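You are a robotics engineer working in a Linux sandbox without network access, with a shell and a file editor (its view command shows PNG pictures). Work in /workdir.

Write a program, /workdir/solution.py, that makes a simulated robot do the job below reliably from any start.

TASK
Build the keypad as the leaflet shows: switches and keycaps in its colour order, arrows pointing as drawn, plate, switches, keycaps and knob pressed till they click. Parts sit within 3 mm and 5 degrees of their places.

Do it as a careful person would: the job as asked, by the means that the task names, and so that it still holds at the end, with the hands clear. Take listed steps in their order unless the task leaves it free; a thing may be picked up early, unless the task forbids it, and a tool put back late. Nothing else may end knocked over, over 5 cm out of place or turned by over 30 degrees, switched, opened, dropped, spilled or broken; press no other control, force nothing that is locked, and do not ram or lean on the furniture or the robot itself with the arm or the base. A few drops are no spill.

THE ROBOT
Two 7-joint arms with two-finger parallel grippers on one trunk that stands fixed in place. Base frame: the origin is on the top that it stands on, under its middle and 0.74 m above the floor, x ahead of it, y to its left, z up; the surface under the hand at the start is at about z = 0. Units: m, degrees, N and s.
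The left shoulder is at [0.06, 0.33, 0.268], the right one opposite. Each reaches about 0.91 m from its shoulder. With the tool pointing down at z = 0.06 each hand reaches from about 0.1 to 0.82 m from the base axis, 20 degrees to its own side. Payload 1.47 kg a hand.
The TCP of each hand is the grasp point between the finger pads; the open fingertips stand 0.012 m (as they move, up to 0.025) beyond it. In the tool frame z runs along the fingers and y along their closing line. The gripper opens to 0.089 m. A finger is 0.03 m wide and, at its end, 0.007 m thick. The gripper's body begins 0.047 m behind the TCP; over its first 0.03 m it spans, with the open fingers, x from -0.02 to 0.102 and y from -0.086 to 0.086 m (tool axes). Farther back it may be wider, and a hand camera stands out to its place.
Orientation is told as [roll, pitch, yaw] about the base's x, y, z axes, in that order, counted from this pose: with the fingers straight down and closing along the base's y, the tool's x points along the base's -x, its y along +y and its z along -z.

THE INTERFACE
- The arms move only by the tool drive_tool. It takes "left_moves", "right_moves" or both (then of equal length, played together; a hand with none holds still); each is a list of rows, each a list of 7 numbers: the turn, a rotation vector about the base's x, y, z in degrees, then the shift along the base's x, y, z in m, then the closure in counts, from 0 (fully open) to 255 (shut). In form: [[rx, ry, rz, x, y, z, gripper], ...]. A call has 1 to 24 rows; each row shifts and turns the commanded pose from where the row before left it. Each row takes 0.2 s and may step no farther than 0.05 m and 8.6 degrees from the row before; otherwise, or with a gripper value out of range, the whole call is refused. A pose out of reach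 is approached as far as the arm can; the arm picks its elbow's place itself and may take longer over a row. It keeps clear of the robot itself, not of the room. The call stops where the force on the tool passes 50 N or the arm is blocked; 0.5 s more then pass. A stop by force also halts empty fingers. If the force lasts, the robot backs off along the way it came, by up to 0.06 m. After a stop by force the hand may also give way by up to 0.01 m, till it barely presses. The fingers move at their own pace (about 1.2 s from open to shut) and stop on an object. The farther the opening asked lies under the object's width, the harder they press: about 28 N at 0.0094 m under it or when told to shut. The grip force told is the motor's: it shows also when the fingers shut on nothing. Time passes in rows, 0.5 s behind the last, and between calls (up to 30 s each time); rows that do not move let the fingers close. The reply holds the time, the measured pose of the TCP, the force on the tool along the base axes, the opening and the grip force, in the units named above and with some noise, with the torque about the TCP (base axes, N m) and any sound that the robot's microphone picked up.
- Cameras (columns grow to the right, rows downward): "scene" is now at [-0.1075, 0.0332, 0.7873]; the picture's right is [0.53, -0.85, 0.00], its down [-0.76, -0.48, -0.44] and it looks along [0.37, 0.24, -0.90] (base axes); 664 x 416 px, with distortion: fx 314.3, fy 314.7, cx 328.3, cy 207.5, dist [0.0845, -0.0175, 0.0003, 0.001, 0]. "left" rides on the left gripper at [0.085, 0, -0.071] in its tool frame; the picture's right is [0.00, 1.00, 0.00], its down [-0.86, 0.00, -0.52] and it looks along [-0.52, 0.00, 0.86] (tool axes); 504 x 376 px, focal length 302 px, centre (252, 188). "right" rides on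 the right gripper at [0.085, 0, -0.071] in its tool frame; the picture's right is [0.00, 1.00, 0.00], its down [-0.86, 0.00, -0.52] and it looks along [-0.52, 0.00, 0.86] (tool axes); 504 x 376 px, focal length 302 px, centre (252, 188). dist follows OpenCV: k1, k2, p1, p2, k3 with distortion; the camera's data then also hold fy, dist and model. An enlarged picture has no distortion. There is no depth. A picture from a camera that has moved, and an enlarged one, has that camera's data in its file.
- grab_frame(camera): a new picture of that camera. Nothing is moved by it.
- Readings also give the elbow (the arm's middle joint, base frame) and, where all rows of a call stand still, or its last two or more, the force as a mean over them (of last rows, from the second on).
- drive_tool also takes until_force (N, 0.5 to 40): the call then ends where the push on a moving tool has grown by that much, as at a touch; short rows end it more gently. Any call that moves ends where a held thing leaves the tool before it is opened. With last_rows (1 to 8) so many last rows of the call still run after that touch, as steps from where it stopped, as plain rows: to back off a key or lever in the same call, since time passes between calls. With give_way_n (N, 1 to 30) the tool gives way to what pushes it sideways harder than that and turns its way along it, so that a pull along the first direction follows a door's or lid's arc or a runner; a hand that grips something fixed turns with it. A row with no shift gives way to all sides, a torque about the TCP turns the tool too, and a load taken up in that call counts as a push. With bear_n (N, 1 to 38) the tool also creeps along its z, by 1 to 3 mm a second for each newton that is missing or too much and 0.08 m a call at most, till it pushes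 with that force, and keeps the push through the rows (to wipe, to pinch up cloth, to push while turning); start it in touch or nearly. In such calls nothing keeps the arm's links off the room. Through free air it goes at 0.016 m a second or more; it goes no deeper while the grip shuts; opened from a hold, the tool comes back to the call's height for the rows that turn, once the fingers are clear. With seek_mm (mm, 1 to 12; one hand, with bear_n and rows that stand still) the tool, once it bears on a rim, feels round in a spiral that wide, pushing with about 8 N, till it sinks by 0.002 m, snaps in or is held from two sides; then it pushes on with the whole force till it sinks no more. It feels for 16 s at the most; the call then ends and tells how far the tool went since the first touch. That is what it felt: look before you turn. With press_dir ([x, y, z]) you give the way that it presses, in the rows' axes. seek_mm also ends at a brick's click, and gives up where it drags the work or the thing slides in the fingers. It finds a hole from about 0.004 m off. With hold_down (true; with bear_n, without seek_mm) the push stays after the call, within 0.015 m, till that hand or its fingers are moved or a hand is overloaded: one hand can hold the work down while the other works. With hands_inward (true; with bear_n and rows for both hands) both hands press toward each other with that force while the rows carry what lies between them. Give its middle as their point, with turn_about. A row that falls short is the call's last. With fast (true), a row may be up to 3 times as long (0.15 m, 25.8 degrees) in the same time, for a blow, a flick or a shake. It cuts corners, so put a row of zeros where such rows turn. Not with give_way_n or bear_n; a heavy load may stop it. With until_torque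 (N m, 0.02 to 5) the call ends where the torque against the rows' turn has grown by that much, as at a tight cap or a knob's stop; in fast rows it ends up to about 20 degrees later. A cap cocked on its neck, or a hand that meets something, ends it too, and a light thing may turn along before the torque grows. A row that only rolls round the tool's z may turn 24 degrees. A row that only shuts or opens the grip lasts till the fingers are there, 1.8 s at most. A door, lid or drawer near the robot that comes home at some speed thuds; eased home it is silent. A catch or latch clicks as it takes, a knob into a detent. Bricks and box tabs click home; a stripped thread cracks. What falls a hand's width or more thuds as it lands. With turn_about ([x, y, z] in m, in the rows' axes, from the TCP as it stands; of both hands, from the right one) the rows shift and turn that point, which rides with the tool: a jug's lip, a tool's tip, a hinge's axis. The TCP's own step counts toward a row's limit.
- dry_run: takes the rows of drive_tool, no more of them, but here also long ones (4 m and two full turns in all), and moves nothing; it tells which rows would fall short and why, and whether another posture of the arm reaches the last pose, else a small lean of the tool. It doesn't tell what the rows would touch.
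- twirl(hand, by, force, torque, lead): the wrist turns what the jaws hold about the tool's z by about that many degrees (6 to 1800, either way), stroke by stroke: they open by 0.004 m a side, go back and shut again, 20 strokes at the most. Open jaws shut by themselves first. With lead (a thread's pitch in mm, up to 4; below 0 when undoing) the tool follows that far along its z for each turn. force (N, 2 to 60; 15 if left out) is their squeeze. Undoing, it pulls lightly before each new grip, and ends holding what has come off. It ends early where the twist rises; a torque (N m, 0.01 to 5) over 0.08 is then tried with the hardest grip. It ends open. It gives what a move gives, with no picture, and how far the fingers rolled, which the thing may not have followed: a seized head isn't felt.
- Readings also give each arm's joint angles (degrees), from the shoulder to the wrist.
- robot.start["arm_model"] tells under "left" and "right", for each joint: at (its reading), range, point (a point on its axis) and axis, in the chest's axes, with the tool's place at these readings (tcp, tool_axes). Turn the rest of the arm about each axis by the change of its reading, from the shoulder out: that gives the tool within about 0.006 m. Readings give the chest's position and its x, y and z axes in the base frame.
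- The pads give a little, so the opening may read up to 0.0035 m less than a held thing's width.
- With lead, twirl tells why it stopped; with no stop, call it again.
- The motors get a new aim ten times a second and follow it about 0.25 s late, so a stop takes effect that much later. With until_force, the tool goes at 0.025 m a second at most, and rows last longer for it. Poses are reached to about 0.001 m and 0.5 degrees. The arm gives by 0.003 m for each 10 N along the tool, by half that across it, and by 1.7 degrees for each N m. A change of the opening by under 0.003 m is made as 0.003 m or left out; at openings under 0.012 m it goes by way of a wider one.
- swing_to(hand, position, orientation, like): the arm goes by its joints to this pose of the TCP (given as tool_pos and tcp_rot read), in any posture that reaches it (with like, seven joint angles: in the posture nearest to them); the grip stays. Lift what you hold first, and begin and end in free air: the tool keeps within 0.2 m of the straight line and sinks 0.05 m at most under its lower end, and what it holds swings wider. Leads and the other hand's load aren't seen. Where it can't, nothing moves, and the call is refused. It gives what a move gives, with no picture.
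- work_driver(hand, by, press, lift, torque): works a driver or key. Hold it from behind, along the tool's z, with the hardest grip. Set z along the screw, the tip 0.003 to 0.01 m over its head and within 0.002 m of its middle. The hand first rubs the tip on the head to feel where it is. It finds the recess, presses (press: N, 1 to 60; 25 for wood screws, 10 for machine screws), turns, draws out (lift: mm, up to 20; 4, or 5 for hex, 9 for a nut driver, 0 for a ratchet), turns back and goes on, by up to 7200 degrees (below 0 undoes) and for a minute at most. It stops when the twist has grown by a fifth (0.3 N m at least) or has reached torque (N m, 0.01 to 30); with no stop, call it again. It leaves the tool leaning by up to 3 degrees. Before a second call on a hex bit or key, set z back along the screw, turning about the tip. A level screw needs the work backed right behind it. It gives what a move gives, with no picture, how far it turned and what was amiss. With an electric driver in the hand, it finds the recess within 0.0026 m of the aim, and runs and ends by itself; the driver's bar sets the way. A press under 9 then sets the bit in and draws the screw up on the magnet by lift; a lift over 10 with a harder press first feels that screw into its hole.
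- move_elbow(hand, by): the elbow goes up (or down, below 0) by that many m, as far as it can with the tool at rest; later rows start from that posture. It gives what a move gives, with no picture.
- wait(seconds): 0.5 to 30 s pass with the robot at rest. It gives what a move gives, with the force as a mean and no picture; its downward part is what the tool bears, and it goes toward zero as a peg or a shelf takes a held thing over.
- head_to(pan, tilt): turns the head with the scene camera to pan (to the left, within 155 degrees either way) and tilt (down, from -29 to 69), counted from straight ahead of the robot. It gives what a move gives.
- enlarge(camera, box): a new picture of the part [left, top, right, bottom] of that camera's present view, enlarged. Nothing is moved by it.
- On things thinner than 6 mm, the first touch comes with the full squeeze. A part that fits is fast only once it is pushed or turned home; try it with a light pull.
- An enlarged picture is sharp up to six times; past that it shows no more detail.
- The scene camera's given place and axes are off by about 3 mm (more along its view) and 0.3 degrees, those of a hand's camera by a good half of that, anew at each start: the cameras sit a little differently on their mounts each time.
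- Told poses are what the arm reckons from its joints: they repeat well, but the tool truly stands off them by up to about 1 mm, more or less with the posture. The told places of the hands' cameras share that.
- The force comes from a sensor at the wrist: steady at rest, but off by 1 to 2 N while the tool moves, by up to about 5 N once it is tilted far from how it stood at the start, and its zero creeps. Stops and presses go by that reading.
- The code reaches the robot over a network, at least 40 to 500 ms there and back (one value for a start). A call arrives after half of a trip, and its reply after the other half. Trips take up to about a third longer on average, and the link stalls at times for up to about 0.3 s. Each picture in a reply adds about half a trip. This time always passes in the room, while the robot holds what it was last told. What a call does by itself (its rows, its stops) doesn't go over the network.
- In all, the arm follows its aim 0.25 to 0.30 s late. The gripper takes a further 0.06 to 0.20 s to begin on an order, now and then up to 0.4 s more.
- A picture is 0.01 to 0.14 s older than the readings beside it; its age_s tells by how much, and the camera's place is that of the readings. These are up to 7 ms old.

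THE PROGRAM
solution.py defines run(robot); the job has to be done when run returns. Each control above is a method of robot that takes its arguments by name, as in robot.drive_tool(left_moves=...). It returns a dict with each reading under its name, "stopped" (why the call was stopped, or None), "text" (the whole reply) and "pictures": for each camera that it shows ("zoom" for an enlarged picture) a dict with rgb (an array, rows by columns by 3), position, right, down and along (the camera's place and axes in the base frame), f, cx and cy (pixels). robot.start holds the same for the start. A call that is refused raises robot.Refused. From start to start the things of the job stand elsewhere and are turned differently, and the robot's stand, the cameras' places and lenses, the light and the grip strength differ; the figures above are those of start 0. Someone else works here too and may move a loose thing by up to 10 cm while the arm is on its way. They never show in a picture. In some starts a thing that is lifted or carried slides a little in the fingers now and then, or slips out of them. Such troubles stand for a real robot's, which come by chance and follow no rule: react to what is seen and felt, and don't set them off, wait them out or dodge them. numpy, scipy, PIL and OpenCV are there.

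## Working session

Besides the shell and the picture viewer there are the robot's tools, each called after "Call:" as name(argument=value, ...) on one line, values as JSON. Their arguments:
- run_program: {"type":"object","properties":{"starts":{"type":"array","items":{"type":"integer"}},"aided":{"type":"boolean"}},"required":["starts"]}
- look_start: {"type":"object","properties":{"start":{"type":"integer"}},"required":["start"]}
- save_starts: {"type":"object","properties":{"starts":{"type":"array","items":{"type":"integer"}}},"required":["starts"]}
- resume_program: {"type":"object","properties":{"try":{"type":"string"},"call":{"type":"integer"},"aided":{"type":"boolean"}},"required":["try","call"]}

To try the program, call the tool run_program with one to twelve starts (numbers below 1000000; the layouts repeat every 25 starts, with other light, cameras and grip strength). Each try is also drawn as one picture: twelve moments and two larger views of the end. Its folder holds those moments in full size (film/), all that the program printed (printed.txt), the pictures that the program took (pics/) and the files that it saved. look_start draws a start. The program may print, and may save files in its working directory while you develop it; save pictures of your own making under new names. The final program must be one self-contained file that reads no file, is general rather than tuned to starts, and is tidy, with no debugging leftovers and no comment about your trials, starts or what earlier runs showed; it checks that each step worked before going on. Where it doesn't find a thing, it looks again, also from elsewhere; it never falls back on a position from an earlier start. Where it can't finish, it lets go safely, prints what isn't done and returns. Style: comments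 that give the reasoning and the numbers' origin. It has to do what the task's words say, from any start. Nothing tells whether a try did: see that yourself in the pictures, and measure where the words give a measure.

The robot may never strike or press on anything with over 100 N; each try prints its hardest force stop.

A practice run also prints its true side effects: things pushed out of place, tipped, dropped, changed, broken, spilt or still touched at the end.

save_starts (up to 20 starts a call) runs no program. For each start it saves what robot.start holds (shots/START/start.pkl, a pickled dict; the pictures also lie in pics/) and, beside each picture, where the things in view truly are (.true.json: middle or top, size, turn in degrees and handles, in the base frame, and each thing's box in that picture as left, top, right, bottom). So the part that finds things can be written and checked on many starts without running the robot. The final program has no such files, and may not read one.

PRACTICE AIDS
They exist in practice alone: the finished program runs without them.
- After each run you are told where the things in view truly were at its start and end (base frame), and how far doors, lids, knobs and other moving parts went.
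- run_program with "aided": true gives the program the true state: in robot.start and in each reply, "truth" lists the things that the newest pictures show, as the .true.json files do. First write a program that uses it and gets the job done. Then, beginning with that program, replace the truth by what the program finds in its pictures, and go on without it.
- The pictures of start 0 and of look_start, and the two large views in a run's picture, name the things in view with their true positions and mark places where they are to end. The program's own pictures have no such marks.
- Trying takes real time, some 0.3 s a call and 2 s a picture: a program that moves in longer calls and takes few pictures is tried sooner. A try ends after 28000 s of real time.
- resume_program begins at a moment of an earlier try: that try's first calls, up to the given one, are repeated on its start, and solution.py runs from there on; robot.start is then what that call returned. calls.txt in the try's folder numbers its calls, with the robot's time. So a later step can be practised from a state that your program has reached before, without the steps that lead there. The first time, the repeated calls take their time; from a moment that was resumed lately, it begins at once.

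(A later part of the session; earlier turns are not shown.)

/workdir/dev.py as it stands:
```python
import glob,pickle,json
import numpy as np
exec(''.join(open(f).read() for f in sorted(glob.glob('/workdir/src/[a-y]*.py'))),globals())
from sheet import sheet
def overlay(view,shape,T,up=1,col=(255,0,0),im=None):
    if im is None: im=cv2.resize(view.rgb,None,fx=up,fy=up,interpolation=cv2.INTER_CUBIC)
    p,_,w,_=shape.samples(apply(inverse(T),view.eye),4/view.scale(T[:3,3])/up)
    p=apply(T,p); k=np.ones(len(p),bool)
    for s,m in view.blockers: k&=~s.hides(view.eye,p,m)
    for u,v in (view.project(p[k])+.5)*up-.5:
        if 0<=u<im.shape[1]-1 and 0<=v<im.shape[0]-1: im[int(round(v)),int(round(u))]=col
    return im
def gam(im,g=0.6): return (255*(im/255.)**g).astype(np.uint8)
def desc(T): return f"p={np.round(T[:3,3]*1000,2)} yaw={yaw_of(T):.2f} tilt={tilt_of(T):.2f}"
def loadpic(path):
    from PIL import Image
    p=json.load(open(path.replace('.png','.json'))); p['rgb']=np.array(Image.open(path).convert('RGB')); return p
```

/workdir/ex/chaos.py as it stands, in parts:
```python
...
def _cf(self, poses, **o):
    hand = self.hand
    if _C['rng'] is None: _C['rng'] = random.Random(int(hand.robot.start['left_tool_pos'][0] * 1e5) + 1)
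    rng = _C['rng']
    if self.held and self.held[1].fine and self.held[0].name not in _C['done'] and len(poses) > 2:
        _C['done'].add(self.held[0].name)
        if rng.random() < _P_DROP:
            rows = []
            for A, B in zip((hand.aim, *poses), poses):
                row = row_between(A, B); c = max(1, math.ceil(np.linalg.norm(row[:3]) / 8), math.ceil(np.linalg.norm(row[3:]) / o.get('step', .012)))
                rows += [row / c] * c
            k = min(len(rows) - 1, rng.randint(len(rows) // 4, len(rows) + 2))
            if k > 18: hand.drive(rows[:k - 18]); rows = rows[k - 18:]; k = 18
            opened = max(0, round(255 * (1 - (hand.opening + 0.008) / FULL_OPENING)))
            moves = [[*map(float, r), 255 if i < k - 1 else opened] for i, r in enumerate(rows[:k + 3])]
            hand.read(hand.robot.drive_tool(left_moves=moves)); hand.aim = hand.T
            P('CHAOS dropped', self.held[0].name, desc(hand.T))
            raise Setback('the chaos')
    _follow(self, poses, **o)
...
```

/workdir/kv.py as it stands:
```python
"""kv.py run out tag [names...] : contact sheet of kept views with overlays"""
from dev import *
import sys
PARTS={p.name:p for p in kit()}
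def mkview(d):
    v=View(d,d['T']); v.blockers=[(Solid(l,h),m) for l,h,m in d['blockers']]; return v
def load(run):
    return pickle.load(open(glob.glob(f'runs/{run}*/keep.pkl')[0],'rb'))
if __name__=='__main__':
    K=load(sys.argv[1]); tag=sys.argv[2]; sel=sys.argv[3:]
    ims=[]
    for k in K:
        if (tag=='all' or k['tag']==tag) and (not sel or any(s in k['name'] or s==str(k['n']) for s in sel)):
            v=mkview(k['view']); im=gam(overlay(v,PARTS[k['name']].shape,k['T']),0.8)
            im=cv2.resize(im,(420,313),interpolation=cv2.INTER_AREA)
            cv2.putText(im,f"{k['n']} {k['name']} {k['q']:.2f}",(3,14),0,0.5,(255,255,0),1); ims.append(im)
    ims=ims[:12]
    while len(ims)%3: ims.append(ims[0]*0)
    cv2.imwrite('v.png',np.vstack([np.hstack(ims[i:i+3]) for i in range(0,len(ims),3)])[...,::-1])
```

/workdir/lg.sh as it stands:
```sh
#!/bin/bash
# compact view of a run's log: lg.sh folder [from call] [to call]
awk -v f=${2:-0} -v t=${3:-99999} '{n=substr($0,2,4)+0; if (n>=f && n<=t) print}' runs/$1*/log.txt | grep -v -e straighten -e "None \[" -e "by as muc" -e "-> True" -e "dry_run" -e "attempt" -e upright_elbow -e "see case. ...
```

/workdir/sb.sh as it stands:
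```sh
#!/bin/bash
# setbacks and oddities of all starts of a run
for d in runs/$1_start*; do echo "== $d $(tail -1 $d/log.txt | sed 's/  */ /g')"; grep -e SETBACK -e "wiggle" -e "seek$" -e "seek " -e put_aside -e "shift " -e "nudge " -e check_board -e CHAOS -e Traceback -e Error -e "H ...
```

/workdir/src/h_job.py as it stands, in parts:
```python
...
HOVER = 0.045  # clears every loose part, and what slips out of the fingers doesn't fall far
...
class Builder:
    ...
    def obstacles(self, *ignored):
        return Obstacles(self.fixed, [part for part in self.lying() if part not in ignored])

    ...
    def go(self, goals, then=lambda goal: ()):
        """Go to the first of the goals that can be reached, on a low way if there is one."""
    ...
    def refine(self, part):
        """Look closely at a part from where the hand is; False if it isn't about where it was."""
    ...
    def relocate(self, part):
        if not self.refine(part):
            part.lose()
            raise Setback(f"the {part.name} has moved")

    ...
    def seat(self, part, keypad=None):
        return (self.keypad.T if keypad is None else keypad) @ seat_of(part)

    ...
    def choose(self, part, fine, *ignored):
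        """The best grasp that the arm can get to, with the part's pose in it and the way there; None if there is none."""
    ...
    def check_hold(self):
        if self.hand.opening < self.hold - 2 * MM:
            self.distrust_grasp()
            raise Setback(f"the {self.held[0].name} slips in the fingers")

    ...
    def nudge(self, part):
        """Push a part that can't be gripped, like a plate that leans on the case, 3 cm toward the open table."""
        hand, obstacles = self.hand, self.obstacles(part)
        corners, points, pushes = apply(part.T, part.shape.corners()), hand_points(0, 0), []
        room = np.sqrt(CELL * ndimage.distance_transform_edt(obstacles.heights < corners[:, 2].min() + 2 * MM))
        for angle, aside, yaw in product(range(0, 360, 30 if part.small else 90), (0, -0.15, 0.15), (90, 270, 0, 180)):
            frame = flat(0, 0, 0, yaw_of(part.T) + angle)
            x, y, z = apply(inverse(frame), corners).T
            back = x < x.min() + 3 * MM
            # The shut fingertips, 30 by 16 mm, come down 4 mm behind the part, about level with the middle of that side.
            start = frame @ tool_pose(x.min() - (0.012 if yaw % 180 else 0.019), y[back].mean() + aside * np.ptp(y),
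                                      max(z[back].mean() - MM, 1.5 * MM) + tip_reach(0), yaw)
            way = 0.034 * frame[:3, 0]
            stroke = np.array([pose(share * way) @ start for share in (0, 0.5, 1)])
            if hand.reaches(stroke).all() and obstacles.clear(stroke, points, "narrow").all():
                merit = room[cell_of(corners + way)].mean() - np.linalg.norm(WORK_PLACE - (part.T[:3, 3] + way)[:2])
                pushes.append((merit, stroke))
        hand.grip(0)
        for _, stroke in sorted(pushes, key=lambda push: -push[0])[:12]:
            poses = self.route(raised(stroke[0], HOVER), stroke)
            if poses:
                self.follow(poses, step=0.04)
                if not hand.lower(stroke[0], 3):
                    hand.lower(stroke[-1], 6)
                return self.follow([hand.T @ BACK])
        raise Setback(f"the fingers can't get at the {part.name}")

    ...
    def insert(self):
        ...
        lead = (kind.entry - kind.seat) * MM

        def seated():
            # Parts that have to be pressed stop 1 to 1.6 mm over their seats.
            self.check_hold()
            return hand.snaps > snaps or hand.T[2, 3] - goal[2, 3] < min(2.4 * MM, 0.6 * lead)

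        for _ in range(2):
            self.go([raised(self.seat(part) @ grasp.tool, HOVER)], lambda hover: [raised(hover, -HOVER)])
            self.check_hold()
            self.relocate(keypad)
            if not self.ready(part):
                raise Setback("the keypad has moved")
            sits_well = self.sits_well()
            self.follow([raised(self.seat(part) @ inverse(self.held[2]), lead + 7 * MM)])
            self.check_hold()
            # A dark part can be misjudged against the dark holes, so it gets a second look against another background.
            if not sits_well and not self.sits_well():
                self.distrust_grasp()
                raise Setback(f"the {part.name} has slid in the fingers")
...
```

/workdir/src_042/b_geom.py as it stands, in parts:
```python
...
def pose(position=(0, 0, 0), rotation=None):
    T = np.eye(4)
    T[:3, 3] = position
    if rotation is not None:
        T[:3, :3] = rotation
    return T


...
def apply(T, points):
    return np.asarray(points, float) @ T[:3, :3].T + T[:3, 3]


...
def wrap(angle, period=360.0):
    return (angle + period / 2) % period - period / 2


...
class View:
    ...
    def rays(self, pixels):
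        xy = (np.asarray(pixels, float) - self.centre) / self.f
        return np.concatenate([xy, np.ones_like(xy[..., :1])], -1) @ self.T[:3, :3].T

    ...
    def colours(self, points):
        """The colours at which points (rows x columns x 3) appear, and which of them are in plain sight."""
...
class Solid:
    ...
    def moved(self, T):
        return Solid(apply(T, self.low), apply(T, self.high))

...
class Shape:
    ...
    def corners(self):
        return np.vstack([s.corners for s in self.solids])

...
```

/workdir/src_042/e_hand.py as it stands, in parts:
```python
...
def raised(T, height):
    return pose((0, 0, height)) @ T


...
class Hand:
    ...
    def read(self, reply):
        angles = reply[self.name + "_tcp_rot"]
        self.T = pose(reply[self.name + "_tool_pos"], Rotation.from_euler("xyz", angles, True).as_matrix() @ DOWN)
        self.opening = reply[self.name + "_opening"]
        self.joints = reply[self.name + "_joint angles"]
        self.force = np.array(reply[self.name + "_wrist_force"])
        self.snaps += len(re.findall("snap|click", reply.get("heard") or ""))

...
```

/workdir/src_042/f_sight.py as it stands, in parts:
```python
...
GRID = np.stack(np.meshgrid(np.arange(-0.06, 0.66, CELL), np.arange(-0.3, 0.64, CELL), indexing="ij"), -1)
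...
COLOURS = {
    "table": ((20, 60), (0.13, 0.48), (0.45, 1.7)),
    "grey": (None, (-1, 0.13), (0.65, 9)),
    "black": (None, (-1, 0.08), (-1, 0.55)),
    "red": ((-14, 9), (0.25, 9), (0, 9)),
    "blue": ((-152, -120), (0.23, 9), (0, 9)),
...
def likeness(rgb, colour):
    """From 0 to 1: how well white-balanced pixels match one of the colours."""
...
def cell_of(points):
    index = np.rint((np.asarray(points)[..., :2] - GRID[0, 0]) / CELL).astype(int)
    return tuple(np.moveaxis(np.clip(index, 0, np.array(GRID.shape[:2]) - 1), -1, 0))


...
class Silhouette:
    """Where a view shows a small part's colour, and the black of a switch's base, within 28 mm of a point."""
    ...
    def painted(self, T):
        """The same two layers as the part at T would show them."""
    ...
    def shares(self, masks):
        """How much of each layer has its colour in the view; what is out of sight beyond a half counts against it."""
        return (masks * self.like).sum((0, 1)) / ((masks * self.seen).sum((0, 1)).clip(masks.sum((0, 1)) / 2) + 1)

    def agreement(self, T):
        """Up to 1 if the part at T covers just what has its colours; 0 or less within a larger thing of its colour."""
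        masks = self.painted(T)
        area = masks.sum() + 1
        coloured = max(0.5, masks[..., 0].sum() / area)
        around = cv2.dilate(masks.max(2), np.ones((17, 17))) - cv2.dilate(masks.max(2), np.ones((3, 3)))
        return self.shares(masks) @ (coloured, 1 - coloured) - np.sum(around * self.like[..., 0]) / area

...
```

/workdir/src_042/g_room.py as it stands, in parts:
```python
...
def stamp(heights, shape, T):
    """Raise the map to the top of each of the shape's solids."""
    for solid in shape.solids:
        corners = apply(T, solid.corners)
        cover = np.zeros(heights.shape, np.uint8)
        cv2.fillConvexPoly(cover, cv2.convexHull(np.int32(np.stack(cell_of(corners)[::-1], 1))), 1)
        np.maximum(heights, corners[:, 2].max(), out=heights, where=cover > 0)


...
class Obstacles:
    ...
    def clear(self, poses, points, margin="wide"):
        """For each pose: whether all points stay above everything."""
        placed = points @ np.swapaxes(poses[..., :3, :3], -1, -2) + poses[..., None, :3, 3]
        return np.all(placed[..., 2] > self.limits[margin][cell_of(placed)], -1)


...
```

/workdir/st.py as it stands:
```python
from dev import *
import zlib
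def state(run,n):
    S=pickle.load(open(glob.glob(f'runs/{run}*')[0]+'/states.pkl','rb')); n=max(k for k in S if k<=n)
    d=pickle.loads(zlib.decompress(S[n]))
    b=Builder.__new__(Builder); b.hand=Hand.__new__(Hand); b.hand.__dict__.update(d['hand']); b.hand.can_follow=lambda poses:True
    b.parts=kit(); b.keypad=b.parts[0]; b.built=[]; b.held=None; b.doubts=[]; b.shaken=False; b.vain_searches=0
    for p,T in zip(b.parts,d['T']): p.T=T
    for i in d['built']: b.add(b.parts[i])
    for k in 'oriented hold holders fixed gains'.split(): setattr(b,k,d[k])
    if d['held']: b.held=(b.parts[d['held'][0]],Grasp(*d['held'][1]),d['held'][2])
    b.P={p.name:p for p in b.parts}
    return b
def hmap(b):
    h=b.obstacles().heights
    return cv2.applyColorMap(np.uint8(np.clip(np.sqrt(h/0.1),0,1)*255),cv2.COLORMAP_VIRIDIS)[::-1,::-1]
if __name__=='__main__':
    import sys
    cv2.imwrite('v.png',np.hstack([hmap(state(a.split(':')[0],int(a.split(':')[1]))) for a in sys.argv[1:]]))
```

View /workdir/v.png

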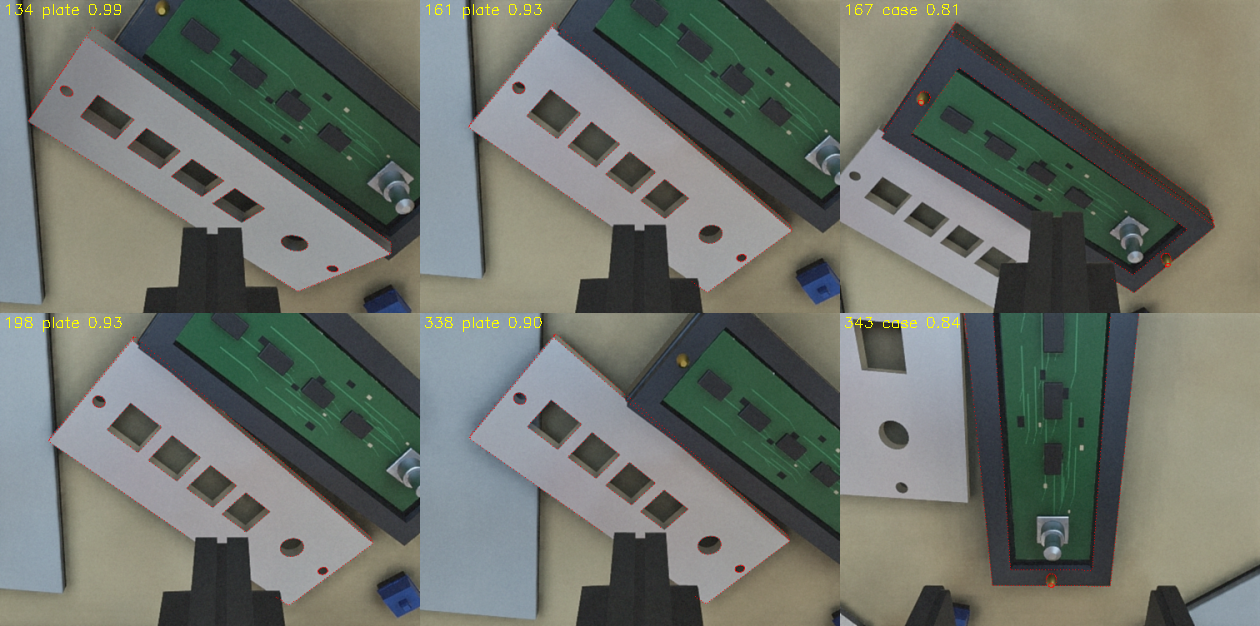

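```bash
cd /workdir && python3 - <<'EOF'
def rep(a,b):
    global s
    assert s.count(a)==1,(a,s.count(a)); s=s.replace(a,b)
p='src/g_room.py'; s=open(p).read()
rep('''        corners = apply(T, solid.corners)
        cover = np.zeros(heights.shape, np.uint8)
        cv2.fillConvexPoly(cover, cv2.convexHull(np.int32(np.stack(cell_of(corners)[::-1], 1))), 1)
        np.maximum(heights, corners[:, 2].max(), out=heights, where=cover > 0)
''','''        solid, cover = solid.moved(T), np.zeros(heights.shape, np.uint8)
        cv2.fillConvexPoly(cover, cv2.convexHull(np.int32(np.stack(cell_of(solid.corners)[::-1], 1))), 1)
        cells, up = np.nonzero(cover), solid.normals[:, 2] > 0.8
        tops = (solid.offsets[up] - GRID[cells] @ solid.normals[up, :2].T) / solid.normals[up, 2]
        heights[cells] = np.maximum(heights[cells], tops.min(1, initial=solid.corners[:, 2].max()))
''')
open(p,'w').write(s)
p='src/h_job.py'; s=open(p).read()
rep('''                pushes.append((merit, stroke))
''','''                pushes.append((merit + 0.02 * obstacles.clear(stroke, points).all(), stroke))
''')
rep('''            self.go([raised(self.seat(part) @ grasp.tool, HOVER)], lambda hover: [raised(hover, -HOVER)])
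            self.check_hold()
            self.relocate(keypad)
''','''            hover = self.go([raised(self.seat(part) @ grasp.tool, HOVER)], lambda T: [raised(T, -HOVER)])
            self.check_hold()
            if not self.refine(keypad):
                # The load can hide nearly all of the keypad, so it gets a second look from the side.
                self.go([pose(side * keypad.T[:3, 1]) @ hover for side in (0.055, -0.055)])
                self.relocate(keypad)
                self.go([raised(self.seat(part) @ grasp.tool, HOVER)])
''')
open(p,'w').write(s)
EOF
python3 - <<'EOF'
import os; os.chdir('/workdir')
from st import *
import time
b=state('044_start29',170); t=time.time(); o=b.obstacles(); print(time.time()-t, o.heights.max())
t=time.time(); print(b.choose(b.keypad,()) is not None, time.time()-t)
EOF
./mk.sh ex/chaos.py
```

```text
0.04285001754760742 0.27
True 0.4190545082092285
2002 solution.py
```

Call:
run_program(starts=[30,31,34,35])

```text
start 30: the program ran to its end; ended at 1484 s after 952 calls; force stops 0; side effects: none; picture: runs/045_start30/film.png
truly, at the start (base frame, m): keypad case middle [0.298, 0.159, 0.01], turned 1.0 degrees; keypad board middle [0.15, -0.001, 0.019], turned -64.0 degrees; switch plate middle [0.261, -0.026, 0.017], turned -83.0 degrees; red key switch middle [0.325, 0.224, 0.014], turned 170.0 degrees; blue key switch middle [0.419, 0.21, 0.008], turned 121.0 degrees; brown key switch middle [0.284, 0.278, 0.014], turned -179.0 degrees; yellow key switch middle [0.204, 0.101, 0.008], turned -56.0 degrees; green keycap middle [0.058, 0.243, 0.006], turned 120.0 degrees; orange keycap middle [0.197, 0.17, 0.006], turned 134.0 degrees; purple keycap middle [0.387, 0.102, 0.006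], turned 172.0 degrees; volume knob middle [0.442, -0.125, 0.008], turned -58.0 degrees; leaflet middle [0.55, 0.125, 0.133], turned -90.0 degrees; phone case pack middle [0.748, -0.083, 0.248], turned -90.0 degrees; plate holder middle [0.261, -0.026, 0.007], turned -83.0 degrees; switch holder middle [0.27, 0.287, 0.003], turned -90.0 degrees; earphone pack middle [0.738, -0.237, 0.248], turned -90.0 degrees
truly, at the end (base frame, m): keypad case middle [0.297, 0.158, 0.01], turned 2.0 degrees; keypad board middle [0.297, 0.158, 0.022], turned 2.0 degrees; switch plate middle [0.297, 0.158, 0.019], turned 2.0 degrees; red key switch middle [0.252, 0.157, 0.024], turned 2.0 degrees; blue key switch middle [0.271, 0.157, 0.024], turned 2.0 degrees; brown key switch middle [0.29, 0.158, 0.024], turned 2.0 degrees; yellow key switch middle [0.297, 0.091, 0.007], turned 114.0 degrees; green keycap middle [0.058, 0.243, 0.006], turned 120.0 degrees; orange keycap middle [0.197, 0.17, 0.006], turned 134.0 degrees; purple keycap middle [0.387, 0.102, 0.006], turned 172.0 degrees; teal keycap middle [0.218, 0.408, 0.006], turned 173.0 degrees; volume knob middle [0.442, -0.125, 0.008], turned -58.0 degrees; plate holder middle [0.26, -0.026, 0.007], turned -82.0 degrees; leaflet middle [0.55, 0.125, 0.133], turned -90.0 degrees; switch holder middle [0.27, 0.288, 0.003], turned -90.0 degrees; clear dome middle [0.345, -0.553, 0.026], turned -90.0 degrees
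Stopped because the yellow switch has moved. Not built in: yellow switch, green keycap, orange keycap, purple keycap, teal keycap, knob

start 31: the program ran to its end; ended at 1316 s after 798 calls; force stops 0; side effects: none; picture: runs/045_start31/film.png
truly, at the start (base frame, m): keypad case middle [0.307, 0.144, 0.01], turned 26.0 degrees; keypad board middle [0.193, 0.291, 0.016], turned -91.0 degrees; switch plate middle [0.22, -0.01, 0.017], turned -90.0 degrees; red key switch middle [0.315, 0.238, 0.008], turned 158.0 degrees; yellow key switch middle [0.072, 0.159, 0.008], turned -42.0 degrees; green keycap middle [0.238, 0.285, 0.012], turned 13.0 degrees; orange keycap middle [0.222, 0.323, 0.012], turned 169.0 degrees; purple keycap middle [0.202, 0.186, 0.006], turned 0.0 degrees; teal keycap middle [0.117, 0.233, 0.006], turned -111.0 degrees; volume knob middle [0.093, 0.102, 0.008], turned -86.0 degrees; leaflet middle [0.5, 0.187, 0.133], turned -88.0 degrees; switch holder middle [0.268, 0.348, 0.003], turned -93.0 degrees; phone case pack middle [0.698, -0.034, 0.248], turned -90.0 degrees; holder pack middle [0.7, -0.034, 0.488], turned -90.0 degrees; plate holder middle [0.22, -0.01, 0.007], turned -90.0 degrees; earphone pack middle [0.687, -0.187, 0.248], turned -90.0 degrees
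truly, at the end (base frame, m): keypad case middle [0.307, 0.144, 0.01], turned 26.0 degrees; switch plate middle [0.307, 0.144, 0.019], turned 26.0 degrees; red key switch middle [0.266, 0.124, 0.024], turned -64.0 degrees; blue key switch middle [0.283, 0.132, 0.024], turned -154.0 degrees; brown key switch middle [0.301, 0.141, 0.024], turned -154.0 degrees; yellow key switch middle [0.318, 0.149, 0.024], turned -64.0 degrees; green keycap middle [0.294, 0.189, 0.008], turned -60.0 degrees; orange keycap middle [0.222, 0.323, 0.012], turned 169.0 degrees; purple keycap middle [0.202, 0.186, 0.006], turned 0.0 degrees; teal keycap middle [0.117, 0.233, 0.006], turned -111.0 degrees; volume knob middle [0.093, 0.102, 0.008], turned -86.0 degrees; switch holder middle [0.268, 0.348, 0.003], turned -93.0 degrees; leaflet middle [0.5, 0.187, 0.133], turned -88.0 degrees; plate holder middle [0.22, -0.01, 0.007], turned -90.0 degrees; clear dome middle [0.295, -0.503, 0.026], turned -90.0 degrees; leaflet middle [0.499, -0.4, 0.133], turned -90.0 degrees
Stopped because the fingers missed the green keycap. Not built in: green keycap, orange keycap, purple keycap, teal keycap, knob

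start 34: the program ran to its end; ended at 1105 s after 725 calls; force stops 0; side effects: none; picture: runs/045_start34/film.png
truly, at the start (base frame, m): keypad case middle [0.15, 0.261, 0.01], turned 89.0 degrees; keypad board middle [0.196, -0.148, 0.02], turned 28.0 degrees; switch plate middle [0.299, -0.101, 0.017], turned -97.0 degrees; red key switch middle [0.095, 0.099, 0.008], turned -120.0 degrees; blue key switch middle [0.268, 0.36, 0.008], turned -170.0 degrees; brown key switch middle [0.32, 0.264, 0.014], turned -65.0 degrees; yellow key switch middle [0.431, 0.077, 0.008], turned 64.0 degrees; green keycap middle [0.136, -0.052, 0.006], turned -161.0 degrees; orange keycap middle [0.373, 0.019, 0.006], turned 86.0 degrees; purple keycap middle [0.526, 0.352, 0.006], turned -40.0 degrees; teal keycap middle [0.382, 0.12, 0.006], turned -166.0 degrees; volume knob middle [0.14, 0.061, 0.008], turned 72.0 degrees; leaflet middle [0.596, 0.106, 0.133], turned -91.0 degrees; plate holder middle [0.299, -0.101, 0.007], turned -97.0 degrees; phone case pack middle [0.798, -0.134, 0.248], turned -90.0 degrees; switch holder middle [0.318, 0.239, 0.003], turned -91.0 degrees
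truly, at the end (base frame, m): keypad case middle [0.316, 0.067, 0.01], turned 92.0 degrees; keypad board middle [0.317, 0.068, 0.022], turned 92.0 degrees; switch plate middle [0.316, 0.067, 0.019], turned 92.0 degrees; red key switch middle [0.318, 0.022, 0.024], turned 2.0 degrees; blue key switch middle [0.317, 0.041, 0.024], turned 2.0 degrees; brown key switch middle [0.432, 0.013, 0.007], turned 163.0 degrees; yellow key switch middle [0.432, 0.078, 0.008], turned 65.0 degrees; green keycap middle [0.136, -0.052, 0.006], turned -161.0 degrees; orange keycap middle [0.373, 0.019, 0.006], turned 86.0 degrees; teal keycap middle [0.382, 0.12, 0.006], turned -166.0 degrees; volume knob middle [0.14, 0.061, 0.008], turned 72.0 degrees; plate holder middle [0.299, -0.101, 0.007], turned -97.0 degrees; switch holder middle [0.41, 0.232, 0.003], turned -59.0 degrees; leaflet middle [0.622, 0.107, 0.133], turned -97.0 degrees; clear dome middle [0.395, -0.603, 0.026], turned -90.0 degrees; scrap tray middle [0.36, -0.29, 0.013], turned -90.0 degrees
Stopped because the chaos. Not built in: brown switch, yellow switch, green keycap, orange keycap, purple keycap, teal keycap, knob

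start 35: the program ran to its end; ended at 1691 s after 852 calls; force stops 0; side effects: none; picture: runs/045_start35/film.png
truly, at the start (base frame, m): keypad case middle [0.403, 0.169, 0.01], turned 179.0 degrees; keypad board middle [0.137, 0.205, 0.01], turned 17.0 degrees; switch plate middle [0.302, -0.031, 0.017], turned -90.0 degrees; red key switch middle [0.274, 0.13, 0.008], turned 57.0 degrees; blue key switch middle [0.145, 0.056, 0.008], turned -15.0 degrees; brown key switch middle [0.426, 0.337, 0.014], turned -155.0 degrees; yellow key switch middle [0.292, 0.181, 0.008], turned -38.0 degrees; green keycap middle [0.464, 0.273, 0.006], turned -2.0 degrees; orange keycap middle [0.431, 0.105, 0.006], turned 71.0 degrees; purple keycap middle [0.195, 0.264, 0.006], turned 162.0 degrees; teal keycap middle [0.15, 0.295, 0.006], turned -134.0 degrees; volume knob middle [0.297, 0.225, 0.008], turned 51.0 degrees; leaflet middle [0.593, 0.115, 0.133], turned -92.0 degrees; plate holder middle [0.302, -0.031, 0.007], turned -90.0 degrees; switch holder middle [0.32, 0.337, 0.003], turned -90.0 degrees; scrap tray middle [0.36, -0.19, 0.013], turned -90.0 degrees
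truly, at the end (base frame, m): keypad case middle [0.391, 0.185, 0.01], turned 179.0 degrees; keypad board middle [0.391, 0.186, 0.022], turned 179.0 degrees; switch plate middle [0.391, 0.185, 0.019], turned 179.0 degrees; red key switch middle [0.436, 0.185, 0.024], turned -91.0 degrees; blue key switch middle [0.417, 0.185, 0.024], turned -2.0 degrees; brown key switch middle [0.398, 0.185, 0.024], turned 180.0 degrees; yellow key switch middle [0.315, 0.21, 0.007], turned -67.0 degrees; green keycap middle [0.464, 0.273, 0.006], turned -2.0 degrees; orange keycap middle [0.431, 0.105, 0.006], turned 71.0 degrees; purple keycap middle [0.195, 0.264, 0.006], turned 162.0 degrees; teal keycap middle [0.15, 0.295, 0.006], turned -134.0 degrees; volume knob middle [0.297, 0.225, 0.008], turned 51.0 degrees; switch holder middle [0.32, 0.337, 0.003], turned -90.0 degrees; leaflet middle [0.593, 0.115, 0.133], turned -92.0 degrees; plate holder middle [0.302, -0.031, 0.007], turned -90.0 degrees; clear dome middle [0.395, -0.503, 0.026], turned -90.0 degrees
Stopped because the yellow switch has moved. Not built in: yellow switch, green keycap, orange keycap, purple keycap, teal keycap, knob
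```

```bash
cd /workdir; ./sb.sh 045 | sed 's/[0-9]* ! chaos;//g; s/CHAOS dropped/DROP/g; s/ ([-0-9., yt]*)//g'; for d in runs/045*; do grep -c "HEARD snap" $d/log.txt; done
```

```text
== runs/045_start30 [ 952 1484] END real 1315 pics 218
66 ! board has moved;90 put_aside;107 DROP board;163 DROP plate;179 check_board;196  the held thing left the tool; the comman [0.2765, 0.0411, 0.0388];197 ! fingers missed the plate;198 check_board;208 ! plate has moved;223 check_board;238 put_aside;266 wiggle 0.400;302 wiggle 1.500;303 seek;335 DROP blue switch;361 put_aside;380 put_aside;403 wiggle 1.500;439 wiggle 1.500;470 DROP yellow switch;492 ! yellow switch has moved;512 ! yellow switch has moved;533 ! yellow switch has moved;553 ! yellow switch has moved;576 ! yellow switch has moved;596 ! yellow switch has moved;616 ! yellow switch has moved;636 ! yellow switch has moved;659 ! yellow switch has moved;679 ! yellow switch has moved;699 ! yellow switch has moved;719 ! yellow switch has moved;739 ! yellow switch has moved;762 ! yellow switch has moved;782 ! yellow switch has moved;803 ! yellow switch has moved;823 ! yellow switch has moved;846 ! yellow switch has moved;866 ! yellow switch has moved;886 ! yellow switch has moved;906 ! yellow switch has moved;927 ! yellow switch has moved;950 ! yellow switch has moved;
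== runs/045_start31 [ 798 1316] END real 1182 pics 148
63 put_aside;82 DROP board;134 DROP plate;162 shift plate;171 put_aside;177 check_board;227 ! fingers missed the red switch;232 ! red switch has moved;294 DROP blue switch;321 put_aside;332 ! blue switch has moved;362 put_aside;449 put_aside;466 DROP yellow switch;492 put_aside;547 DROP green keycap;576 ! fingers missed the green keycap;586 ! fingers missed the green keycap;596 ! fingers missed the green keycap;606 ! fingers missed the green keycap;616 ! fingers missed the green keycap;626 ! fingers missed the green keycap;636 ! fingers missed the green keycap;646 ! fingers missed the green keycap;656 ! fingers missed the green keycap;666 ! fingers missed the green keycap;676 ! fingers missed the green keycap;686 ! fingers missed the green keycap;696 ! fingers missed the green keycap;706 ! fingers missed the green keycap;716 ! fingers missed the green keycap;726 ! fingers missed the green keycap;736 ! fingers missed the green keycap;746 ! fingers missed the green keycap;756 ! fingers missed the green keycap;766 ! fingers missed the green keycap;776 ! fingers missed the green keycap;786 ! fingers missed the green keycap;796 ! fingers missed the green keycap;
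== runs/045_start34 [ 725 1105] END real 1013 pics 128
52 shift case;64 put_aside;95 DROP board;191 DROP red switch;210 ! red switch has moved;275 DROP blue switch;343 DROP brown switch;369 put_aside;384 put_aside;403 put_aside;421 put_aside;436 put_aside;451 put_aside;469 put_aside;484 put_aside;499 put_aside;517 put_aside;532 put_aside;547 put_aside;562 put_aside;580 put_aside;595 put_aside;610 put_aside;628 put_aside;643 put_aside;658 put_aside;673 put_aside;688 put_aside;703 put_aside;718 put_aside;
== runs/045_start35 [ 852 1691] END real 1411 pics 199
37 shift case;46 put_aside;73 put_aside;91 DROP board;183 DROP red switch;211 put_aside;234 wiggle 1.500;265 DROP blue switch;290 put_aside;313 wiggle 1.500;338 wiggle 1.500;362 DROP yellow switch;383 ! yellow switch has moved;404 ! yellow switch has moved;425 ! yellow switch has moved;446 ! yellow switch has moved;468 ! yellow switch has moved;489 ! yellow switch has moved;510 ! yellow switch has moved;531 ! yellow switch has moved;553 ! yellow switch has moved;574 ! yellow switch has moved;595 ! yellow switch has moved;616 ! yellow switch has moved;640 ! yellow switch has moved;661 ! yellow switch has moved;682 ! yellow switch has moved;703 ! yellow switch has moved;724 ! yellow switch has moved;745 ! yellow switch has moved;766 ! yellow switch has moved;787 ! yellow switch has moved;808 ! yellow switch has moved;829 ! yellow switch has moved;850 ! yellow switch has moved;
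4
5
3
4
```

```bash
cd /workdir; ./lg.sh 045_start30 470 515 | grep -v DRY | cut -c1-140; echo; ./lg.sh 045_start35 362 405 | grep -v DRY | cut -c1-140; echo;  ./lg.sh 045_start31 547 590 | grep -v DRY | cut -c1-140; echo; ./lg.sh 045_start34 343 455 | grep -v DRY | cut -c1-140
```

```text
470 CHAOS dropped yellow switch (314.2,159.5,92.2 y114.4 t179.6)
470 SETBACK the chaos
471 survey [1]
488 see yellow switch (293.2,90.3,15.4 y113.5 t147.4) q=0.89 OK
488 take yellow switch [4]
492 exam yellow switch at (296.9,91.1,7.1 y113.5 t0.0) -> (297.7,97.5,3.3 y60.0 t0.0) q=0.00
492 see yellow switch (297.7,97.5,3.3 y60.0 t0.0) q=0.00 NO 
492 SETBACK the yellow switch has moved
493 survey [1]
508 see yellow switch (292.9,88.5,16.4 y113.9 t147.7) q=0.90 OK
508 take yellow switch [4]
512 exam yellow switch at (296.6,90.6,7.1 y113.9 t0.0) -> (297.8,97.7,3.8 y60.0 t0.0) q=0.00
512 see yellow switch (297.8,97.7,3.8 y60.0 t0.0) q=0.00 NO 
512 SETBACK the yellow switch has moved
513 survey [1]

362 CHAOS dropped yellow switch (374.2,186.2,91.8 y88.8 t179.7)
362 SETBACK the chaos
363 survey [1]
379 see yellow switch (309.4,206.2,8.0 y102.8 t91.9) q=0.88 OK
379 take yellow switch [4]
383 exam yellow switch at (316.3,209.4,9.0 y102.8 t0.0) -> (308.9,206.4,9.2 y112.8 t100.0) q=0.00
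383 see yellow switch (308.9,206.4,9.2 y112.8 t100.0) q=0.00 NO 
383 SETBACK the yellow switch has moved
384 survey [1]
400 see yellow switch (309.2,206.2,8.3 y-167.2 t92.1) q=0.89 OK
400 take yellow switch [4]
404 exam yellow switch at (316.1,209.3,8.9 y-167.2 t0.0) -> (309.1,206.0,9.2 y-157.1 t100.1) q=0.00
404 see yellow switch (309.1,206.0,9.2 y-157.1 t100.1) q=0.00 NO 
404 SETBACK the yellow switch has moved
405 survey [1]

547 CHAOS dropped green keycap (271.6,125.7,98.9 y-63.9 t179.9)
547 SETBACK the chaos
551 survey [1]
567 see green keycap (255.1,171.0,11.6 y-89.4 t103.0) q=0.83 OK
567 take green keycap [4]
571 see green keycap (255.2,171.4,12.3 y-64.9 t107.6) q=0.68 OK
573 grasp G(fine=False askew=0 c=23.0 (-14.8,-13.9,-5.0 y-52.5 t72.4)) world (256.0,179.2,31.9 y-166.0 t180.0)
575 gripped 11.2
576 SETBACK the fingers missed the green keycap
577 take green keycap [4]
581 see green keycap (258.7,167.7,10.2 y-60.2 t102.9) q=0.80 OK
583 grasp G(fine=False askew=0 c=23.0 (-9.0,-20.4,0.8 y-0.2 t77.1)) world (258.7,178.4,29.4 y80.5 t180.0)
585 gripped 11.2
586 SETBACK the fingers missed the green keycap
587 take green keycap [4]

343 CHAOS dropped brown switch (316.5,65.7,92.3 y24.2 t179.6)
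343 SETBACK the chaos
344 survey [1]
359 see brown switch (423.4,60.3,9.3 y73.0 t98.8) q=0.87 OK
359 take brown switch [4]
363 see brown switch (423.3,60.0,9.2 y72.4 t98.9) q=0.84 OK
364 see yellow switch (431.8,78.3,0.2 y64.2 t0.0) q=0.70 OK
366 grasp G(fine=False askew=0 c=23.0 (-8.5,21.2,7.0 y162.2 t81.1)) world (430.3,49.1,28.4 y43.5 t180.0)
368 gripped 17.3
369 put_aside
370 in hand brown switch q=0.76 deg [0.6 2.6 0. ] mm [-0.37 0.01 0.92] freez=0.98 op=17.3
375 -> False 
375 take brown switch [4]
379 see brown switch (421.3,15.1,9.1 y75.6 t99.2) q=0.79 OK
381 grasp G(fine=False askew=0 c=22.0 (0.0,20.7,4.2 y-164.5 t80.8)) world (428.7,13.4,28.5 y135.0 t180.0)
383 gripped 17.3
384 put_aside
385 in hand brown switch q=0.77 deg [ 0.7 -1.4 -0.1] mm [-0.22 0.32 0.75] freez=0.66 op=17.3
390 -> False 
390 take brown switch [4]
394 see brown switch (424.2,23.0,9.1 y74.1 t99.5) q=0.84 OK
398 see brown switch (424.3,23.2,9.2 y163.8 t99.7) q=0.85 OK
400 grasp G(fine=False askew=0 c=21.7 (20.4,0.0,13.1 y0.0 t80.3)) world (439.6,18.7,26.6 y-16.1 t179.9)
402 gripped 15.6
403 put_aside
404 in hand brown switch q=0.82 deg [0.1 0.1 0.2] mm [ 0.8 -0.01 -0.05] freez=0.15 op=15.6
409 -> False 
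412 take brown switch [4]
416 see brown switch (426.2,15.1,9.0 y73.8 t99.4) q=0.77 OK
418 grasp G(fine=False askew=0 c=21.7 (0.0,20.9,9.0 y90.0 t80.6)) world (437.8,11.7,27.8 y-16.2 t180.0)
420 gripped 15.6
421 put_aside
422 in hand brown switch q=0.85 deg [-0.1 -0.1 -0.1] mm [0.01 0.54 0.24] freez=0.63 op=15.6
427 -> False 
427 take brown switch [4]
431 see brown switch (426.4,15.6,9.2 y74.2 t99.5) q=0.81 OK
433 grasp G(fine=False askew=0 c=21.7 (0.0,20.9,9.0 y90.0 t80.5)) world (437.9,12.3,27.8 y-15.9 t180.0)
435 gripped 15.6
436 put_aside
437 in hand brown switch q=0.83 deg [-0.2 -0. -0.2] mm [ 0.02 0.65 -0.04] freez=0.13 op=15.6
442 -> False 
442 take brown switch [4]
446 see brown switch (426.0,15.7,9.3 y73.4 t99.5) q=0.80 OK
448 grasp G(fine=False askew=0 c=21.7 (0.0,20.9,9.0 y90.0 t80.5)) world (437.5,12.3,27.8 y-16.5 t179.9)
450 gripped 15.6
451 put_aside
452 in hand brown switch q=0.83 deg [-0. -0. 0.] mm [-0.04 0.77 0.08] freez=0.40 op=15.6
```

```bash
cd /workdir && cat > t31.py <<'EOF'
from kv import *
from st import state
import sys
ims=[]
for a in sys.argv[1:]:
    run,n=a.split(':'); n=int(n); K=load(run); b=state(run,n)
    k=[k for k in K if k['n']==n and k['tag'] in('exam','see')][0]; p=PARTS[k['name']]
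    v=mkview(k['view']); v.blockers=v.blockers[:4]; last=k.get('last'); T=k['T'] if last is None else last
    S=Silhouette(v,p,b.gains,apply(T,p.middle)); m=S.painted(T)
    print(a,'shares',S.shares(m),'agree',S.agreement(T),'seen',(m*S.seen).sum()/m.sum(),S.like[...,0].sum())
    rgb,_=v.colours(v.eye+S.view.rays(np.dstack(np.meshgrid(range(112),range(112))))); rgb=rgb*b.gains
    c=rgb[m[...,0]>0]; aa,bb=c[:,0]-(c[:,1]+c[:,2])/2,.866*(c[:,1]-c[:,2])
    for nm,x in (('hue',np.degrees(np.arctan2(bb,aa))),('chroma',np.hypot(aa,bb)),('bright',c.mean(1)),('sat',np.hypot(aa,bb)/c.mean(1))): print('   ',nm,np.round(np.percentile(x,(10,30,50,70,90)),2))
    im=cv2.resize(overlay(v,p.shape,T),(420,313)); L=np.dstack([S.like[...,0],S.like[...,1],m[...,0]*.5])*255
    ims.append(np.hstack([im,cv2.resize(np.uint8(L),(313,313))]))
while len(ims)%2: ims.append(ims[0]*0)
cv2.imwrite('v.png',np.vstack([np.hstack(ims[i:i+2]) for i in range(0,len(ims),2)])[...,::-1])
EOF
grep -h -B2 "has moved" runs/045_start3[014]/log.txt | grep -v yellow | grep "see " | cut -c1-120;  python3 t31.py 045_start30:492 045_start35:383 045_start31:232 045_start31:332 045_start34:210 045_start30:488
```

```text
[  66    112]     see board (143.2,-12.4,24.7 y136.7 t78.2) q=0.40 NO 
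[ 208    312]     see plate (269.0,16.1,-13.5 y120.0 t29.0) q=0.37 NO 
[ 232    392]     see red switch (307.7,251.5,-6.1 y70.0 t0.0) q=0.00 NO 
[ 332    554]     see blue switch (291.8,229.1,8.6 y-118.8 t71.9) q=0.60 NO 
[ 210    286]     see red switch (219.6,-30.1,-0.1 y80.0 t0.0) q=0.00 NO 
045_start30:492 shares [0.0304513 0.8115815] agree 0.4210163941606879 seen 1.0 6.5208073
    hue [37.27 39.75 42.39 44.45 45.53]
    chroma [0.26 0.31 0.37 0.43 0.49]
    bright [0.36 0.46 0.56 0.63 0.73]
    sat [0.43 0.66 0.73 0.8  0.88]
045_start35:383 shares [0.13102043 0.09913456] agree 0.08307403 seen 1.0 567.71466
    hue [-172.18   33.86   40.5   114.05  172.91]
    chroma [0.02 0.03 0.1  0.33 0.58]
    bright [0.3  0.48 0.91 1.39 1.42]
    sat [0.01 0.02 0.21 0.69 1.1 ]
045_start31:232 shares [0. 0.] agree 0.0 seen 1.0 0.0
    hue [34.9  35.63 36.11 36.58 37.13]
    chroma [0.25 0.26 0.27 0.28 0.3 ]
    bright [0.88 0.97 1.02 1.04 1.05]
    sat [0.25 0.26 0.27 0.28 0.34]
045_start31:332 shares [0.24101451 0.        ] agree 0.24078232 seen 1.0 250.17303
    hue [-135.49 -133.52 -131.98 -130.34   24.8 ]
    chroma [0.11 0.16 0.18 0.21 0.54]
    bright [0.28 0.3  0.31 0.44 0.72]
    sat [0.19 0.48 0.59 0.66 0.91]
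045_start34:210 shares [0. 0.] agree 0.0 seen 1.0 0.0
    hue [-143.55 -140.26 -137.06   35.76   37.44]
    chroma [0.03 0.04 0.04 0.17 0.27]
    bright [0.77 0.82 0.87 0.88 0.9 ]
    sat [0.04 0.04 0.05 0.23 0.34]
045_start30:488 shares [0.8208075  0.73486716] agree 0.777837336063385 seen 1.0 371.5103
    hue [40.52 42.29 43.46 43.8  46.41]
    chroma [0.41 0.52 0.66 0.68 0.78]
    bright [0.52 0.56 0.6  0.63 0.79]
    sat [0.72 0.94 1.02 1.1  1.11]
```

View /workdir/v.png

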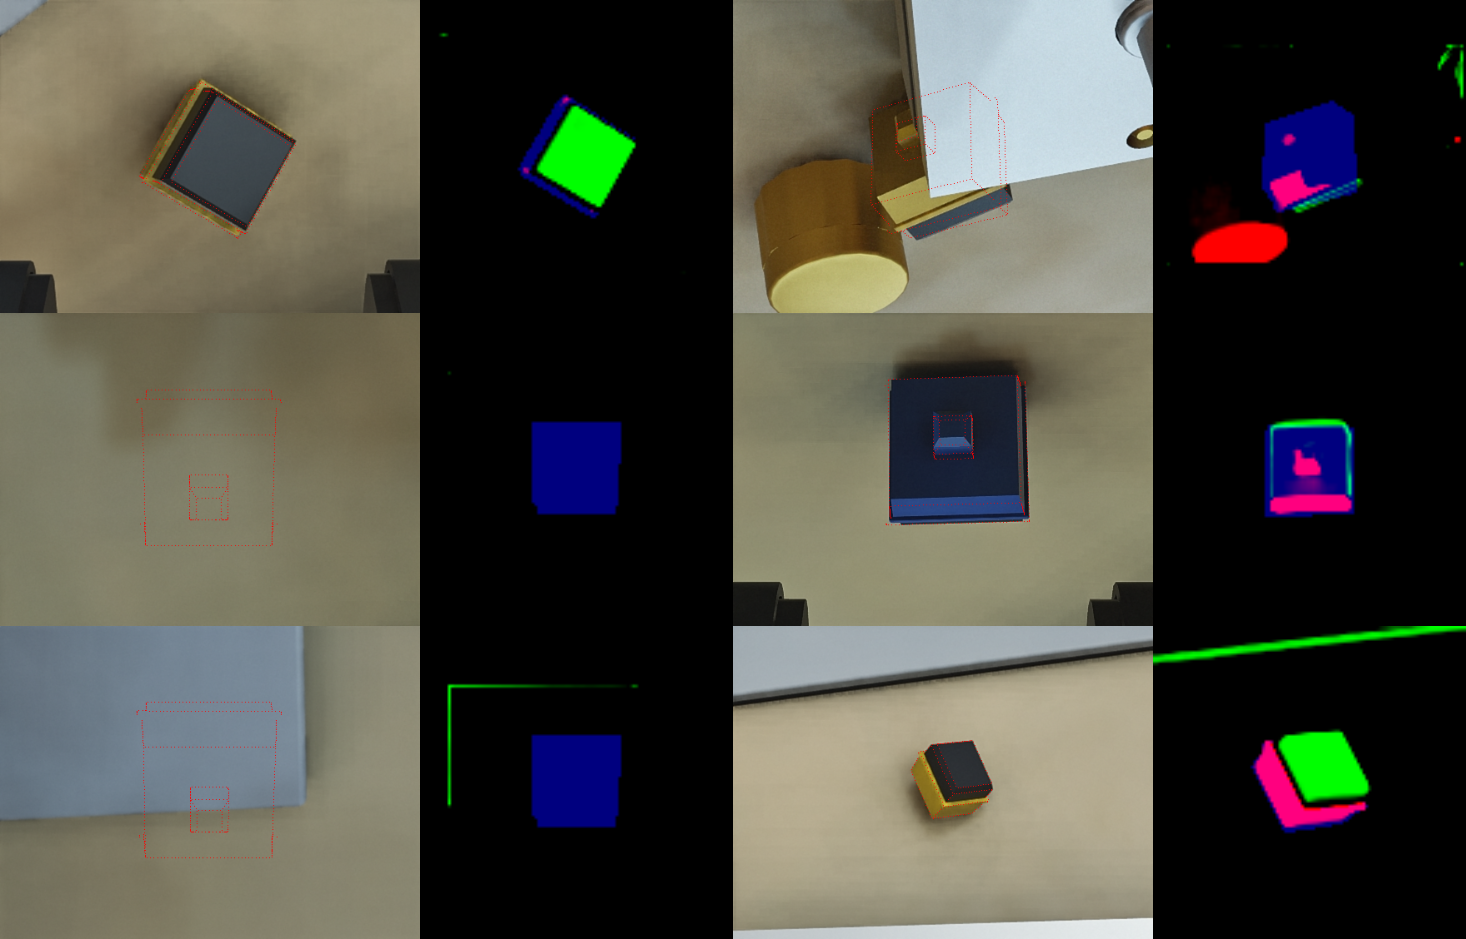

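```bash
cd /workdir && cat ds.py; cat > t32.py <<'EOF'
from kv import *
import collections
D=[k for k in pickle.load(open('/tmp/ds.pkl','rb')) if PARTS[k['name']].small]
FG=collections.defaultdict(list); BG=[]
for k in D:
    p=PARTS[k['name']]; v=mkview(k['view']); S=Silhouette(v,p,k['gains'],apply(k['T'],p.middle)); m=S.painted(k['T'])
    rgb,seen=v.colours(v.eye+S.view.rays(np.dstack(np.meshgrid(range(112),range(112))))); rgb=cv2.blur(rgb,(3,3))*k['gains']
    if k['q']<.75: continue
    FG[p.colour].append(rgb[(cv2.erode(m[...,0],np.ones((5,5)))>0)&seen][::3])
    BG.append(rgb[(cv2.dilate(m.max(2),np.ones((9,9)))==0)&seen][::11])
pickle.dump((FG,BG),open('/tmp/col.pkl','wb'))
def hcs(c):
    a,b=c[:,0]-(c[:,1]+c[:,2])/2,.866*(c[:,1]-c[:,2]); ch=np.hypot(a,b); return np.degrees(np.arctan2(b,a)),ch,ch/(c.mean(1)+.05),c.mean(1)
B=np.vstack(BG); hb,cb,sb,bb=hcs(B); print(len(D),len(B))
for col,l in FG.items():
    c=np.vstack(l); h,ch,s,b=hcs(c); lo,hi=COLOURS[col][0]; mid=(lo+hi)/2
    inr=np.abs(wrap(h-mid))<(hi-lo)/2; dark=inr&(ch<COLOURS[col][1][0]+.03); k=np.abs(wrap(hb-mid))<(hi-lo)/2+2; kd=k&(cb<COLOURS[col][1][0])
    per=[likeness(x,col).mean() for x in l if len(x)]
    print(col,len(l),'inhue %.2f'%inr.mean(),'dark %.2f'%dark.mean(),'per-view 2/10%',np.round(np.percentile(per,(2,10)),2),'| dark sat',np.round(np.percentile(s[dark],(10,30,50,90)),2) if dark.any() else '','| bg share %.3f'%kd.mean(),'sat',np.round(np.percentile(sb[kd],(50,90,99,99.9)),2) if kd.any() else '')
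EOF
python3 ds.py >/dev/null; python3 t32.py
```

```text
"""collect 'see' views of small parts with the run's colour gains"""
from kv import *
import zlib
D=[]
for run in sorted(glob.glob('runs/03[4-9]_start*')+glob.glob('runs/04*_start*')):
    try: K=pickle.load(open(run+'/keep.pkl','rb')); S=pickle.load(open(run+'/states.pkl','rb'))
    except Exception: continue
    g=pickle.loads(zlib.decompress(S[max(S)]))['gains']
    for k in K:
        if k['tag']=='see': k.update(run=run[5:],gains=g); D.append(k)
pickle.dump(D,open('/tmp/ds.pkl','wb')); print(len(D),sum(PARTS[k['name']].small for k in D))
970 467860
red 75 inhue 1.00 dark 0.01 per-view 2/10% [0.95 0.99] | dark sat [0.79 0.9  1.   1.06] | bg share 0.005 sat [0.02 0.12 0.21 0.51]
blue 69 inhue 0.99 dark 0.15 per-view 2/10% [0.38 0.72] | dark sat [0.36 0.48 0.56 0.7 ] | bg share 0.034 sat [0.03 0.07 0.21 0.41]
brown 108 inhue 0.99 dark 0.01 per-view 2/10% [0.77 0.94] | dark sat [0.39 0.41 0.43 0.46] | bg share 0.014 sat [0.03 0.06 0.14 0.26]
yellow 123 inhue 0.95 dark 0.03 per-view 2/10% [0.66 0.8 ] | dark sat [0.83 0.88 0.9  0.99] | bg share 0.649 sat [0.28 0.34 0.39 0.43]
purple 52 inhue 0.83 dark 0.03 per-view 2/10% [0.58 0.68] | dark sat [0.08 0.3  0.32 0.35] | bg share 0.006 sat [0.01 0.02 0.04 0.08]
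teal 45 inhue 0.80 dark 0.09 per-view 2/10% [0.52 0.6 ] | dark sat [0.12 0.35 0.39 0.45] | bg share 0.013 sat [0.02 0.05 0.22 0.34]
gold 46 inhue 0.98 dark 0.06 per-view 2/10% [0.74 0.82] | dark sat [0.77 0.84 0.88 0.98] | bg share 0.868 sat [0.29 0.37 0.45 0.53]
green 103 inhue 0.87 dark 0.04 per-view 2/10% [0.74 0.74] | dark sat [0.1  0.36 0.4  0.46] | bg share 0.009 sat [0.01 0.07 0.29 0.37]
orange 65 inhue 0.99 dark 0.12 per-view 2/10% [0.81 0.82] | dark sat [0.07 0.1  0.14 0.86] | bg share 0.045 sat [0.13 0.43 0.53 0.58]
```

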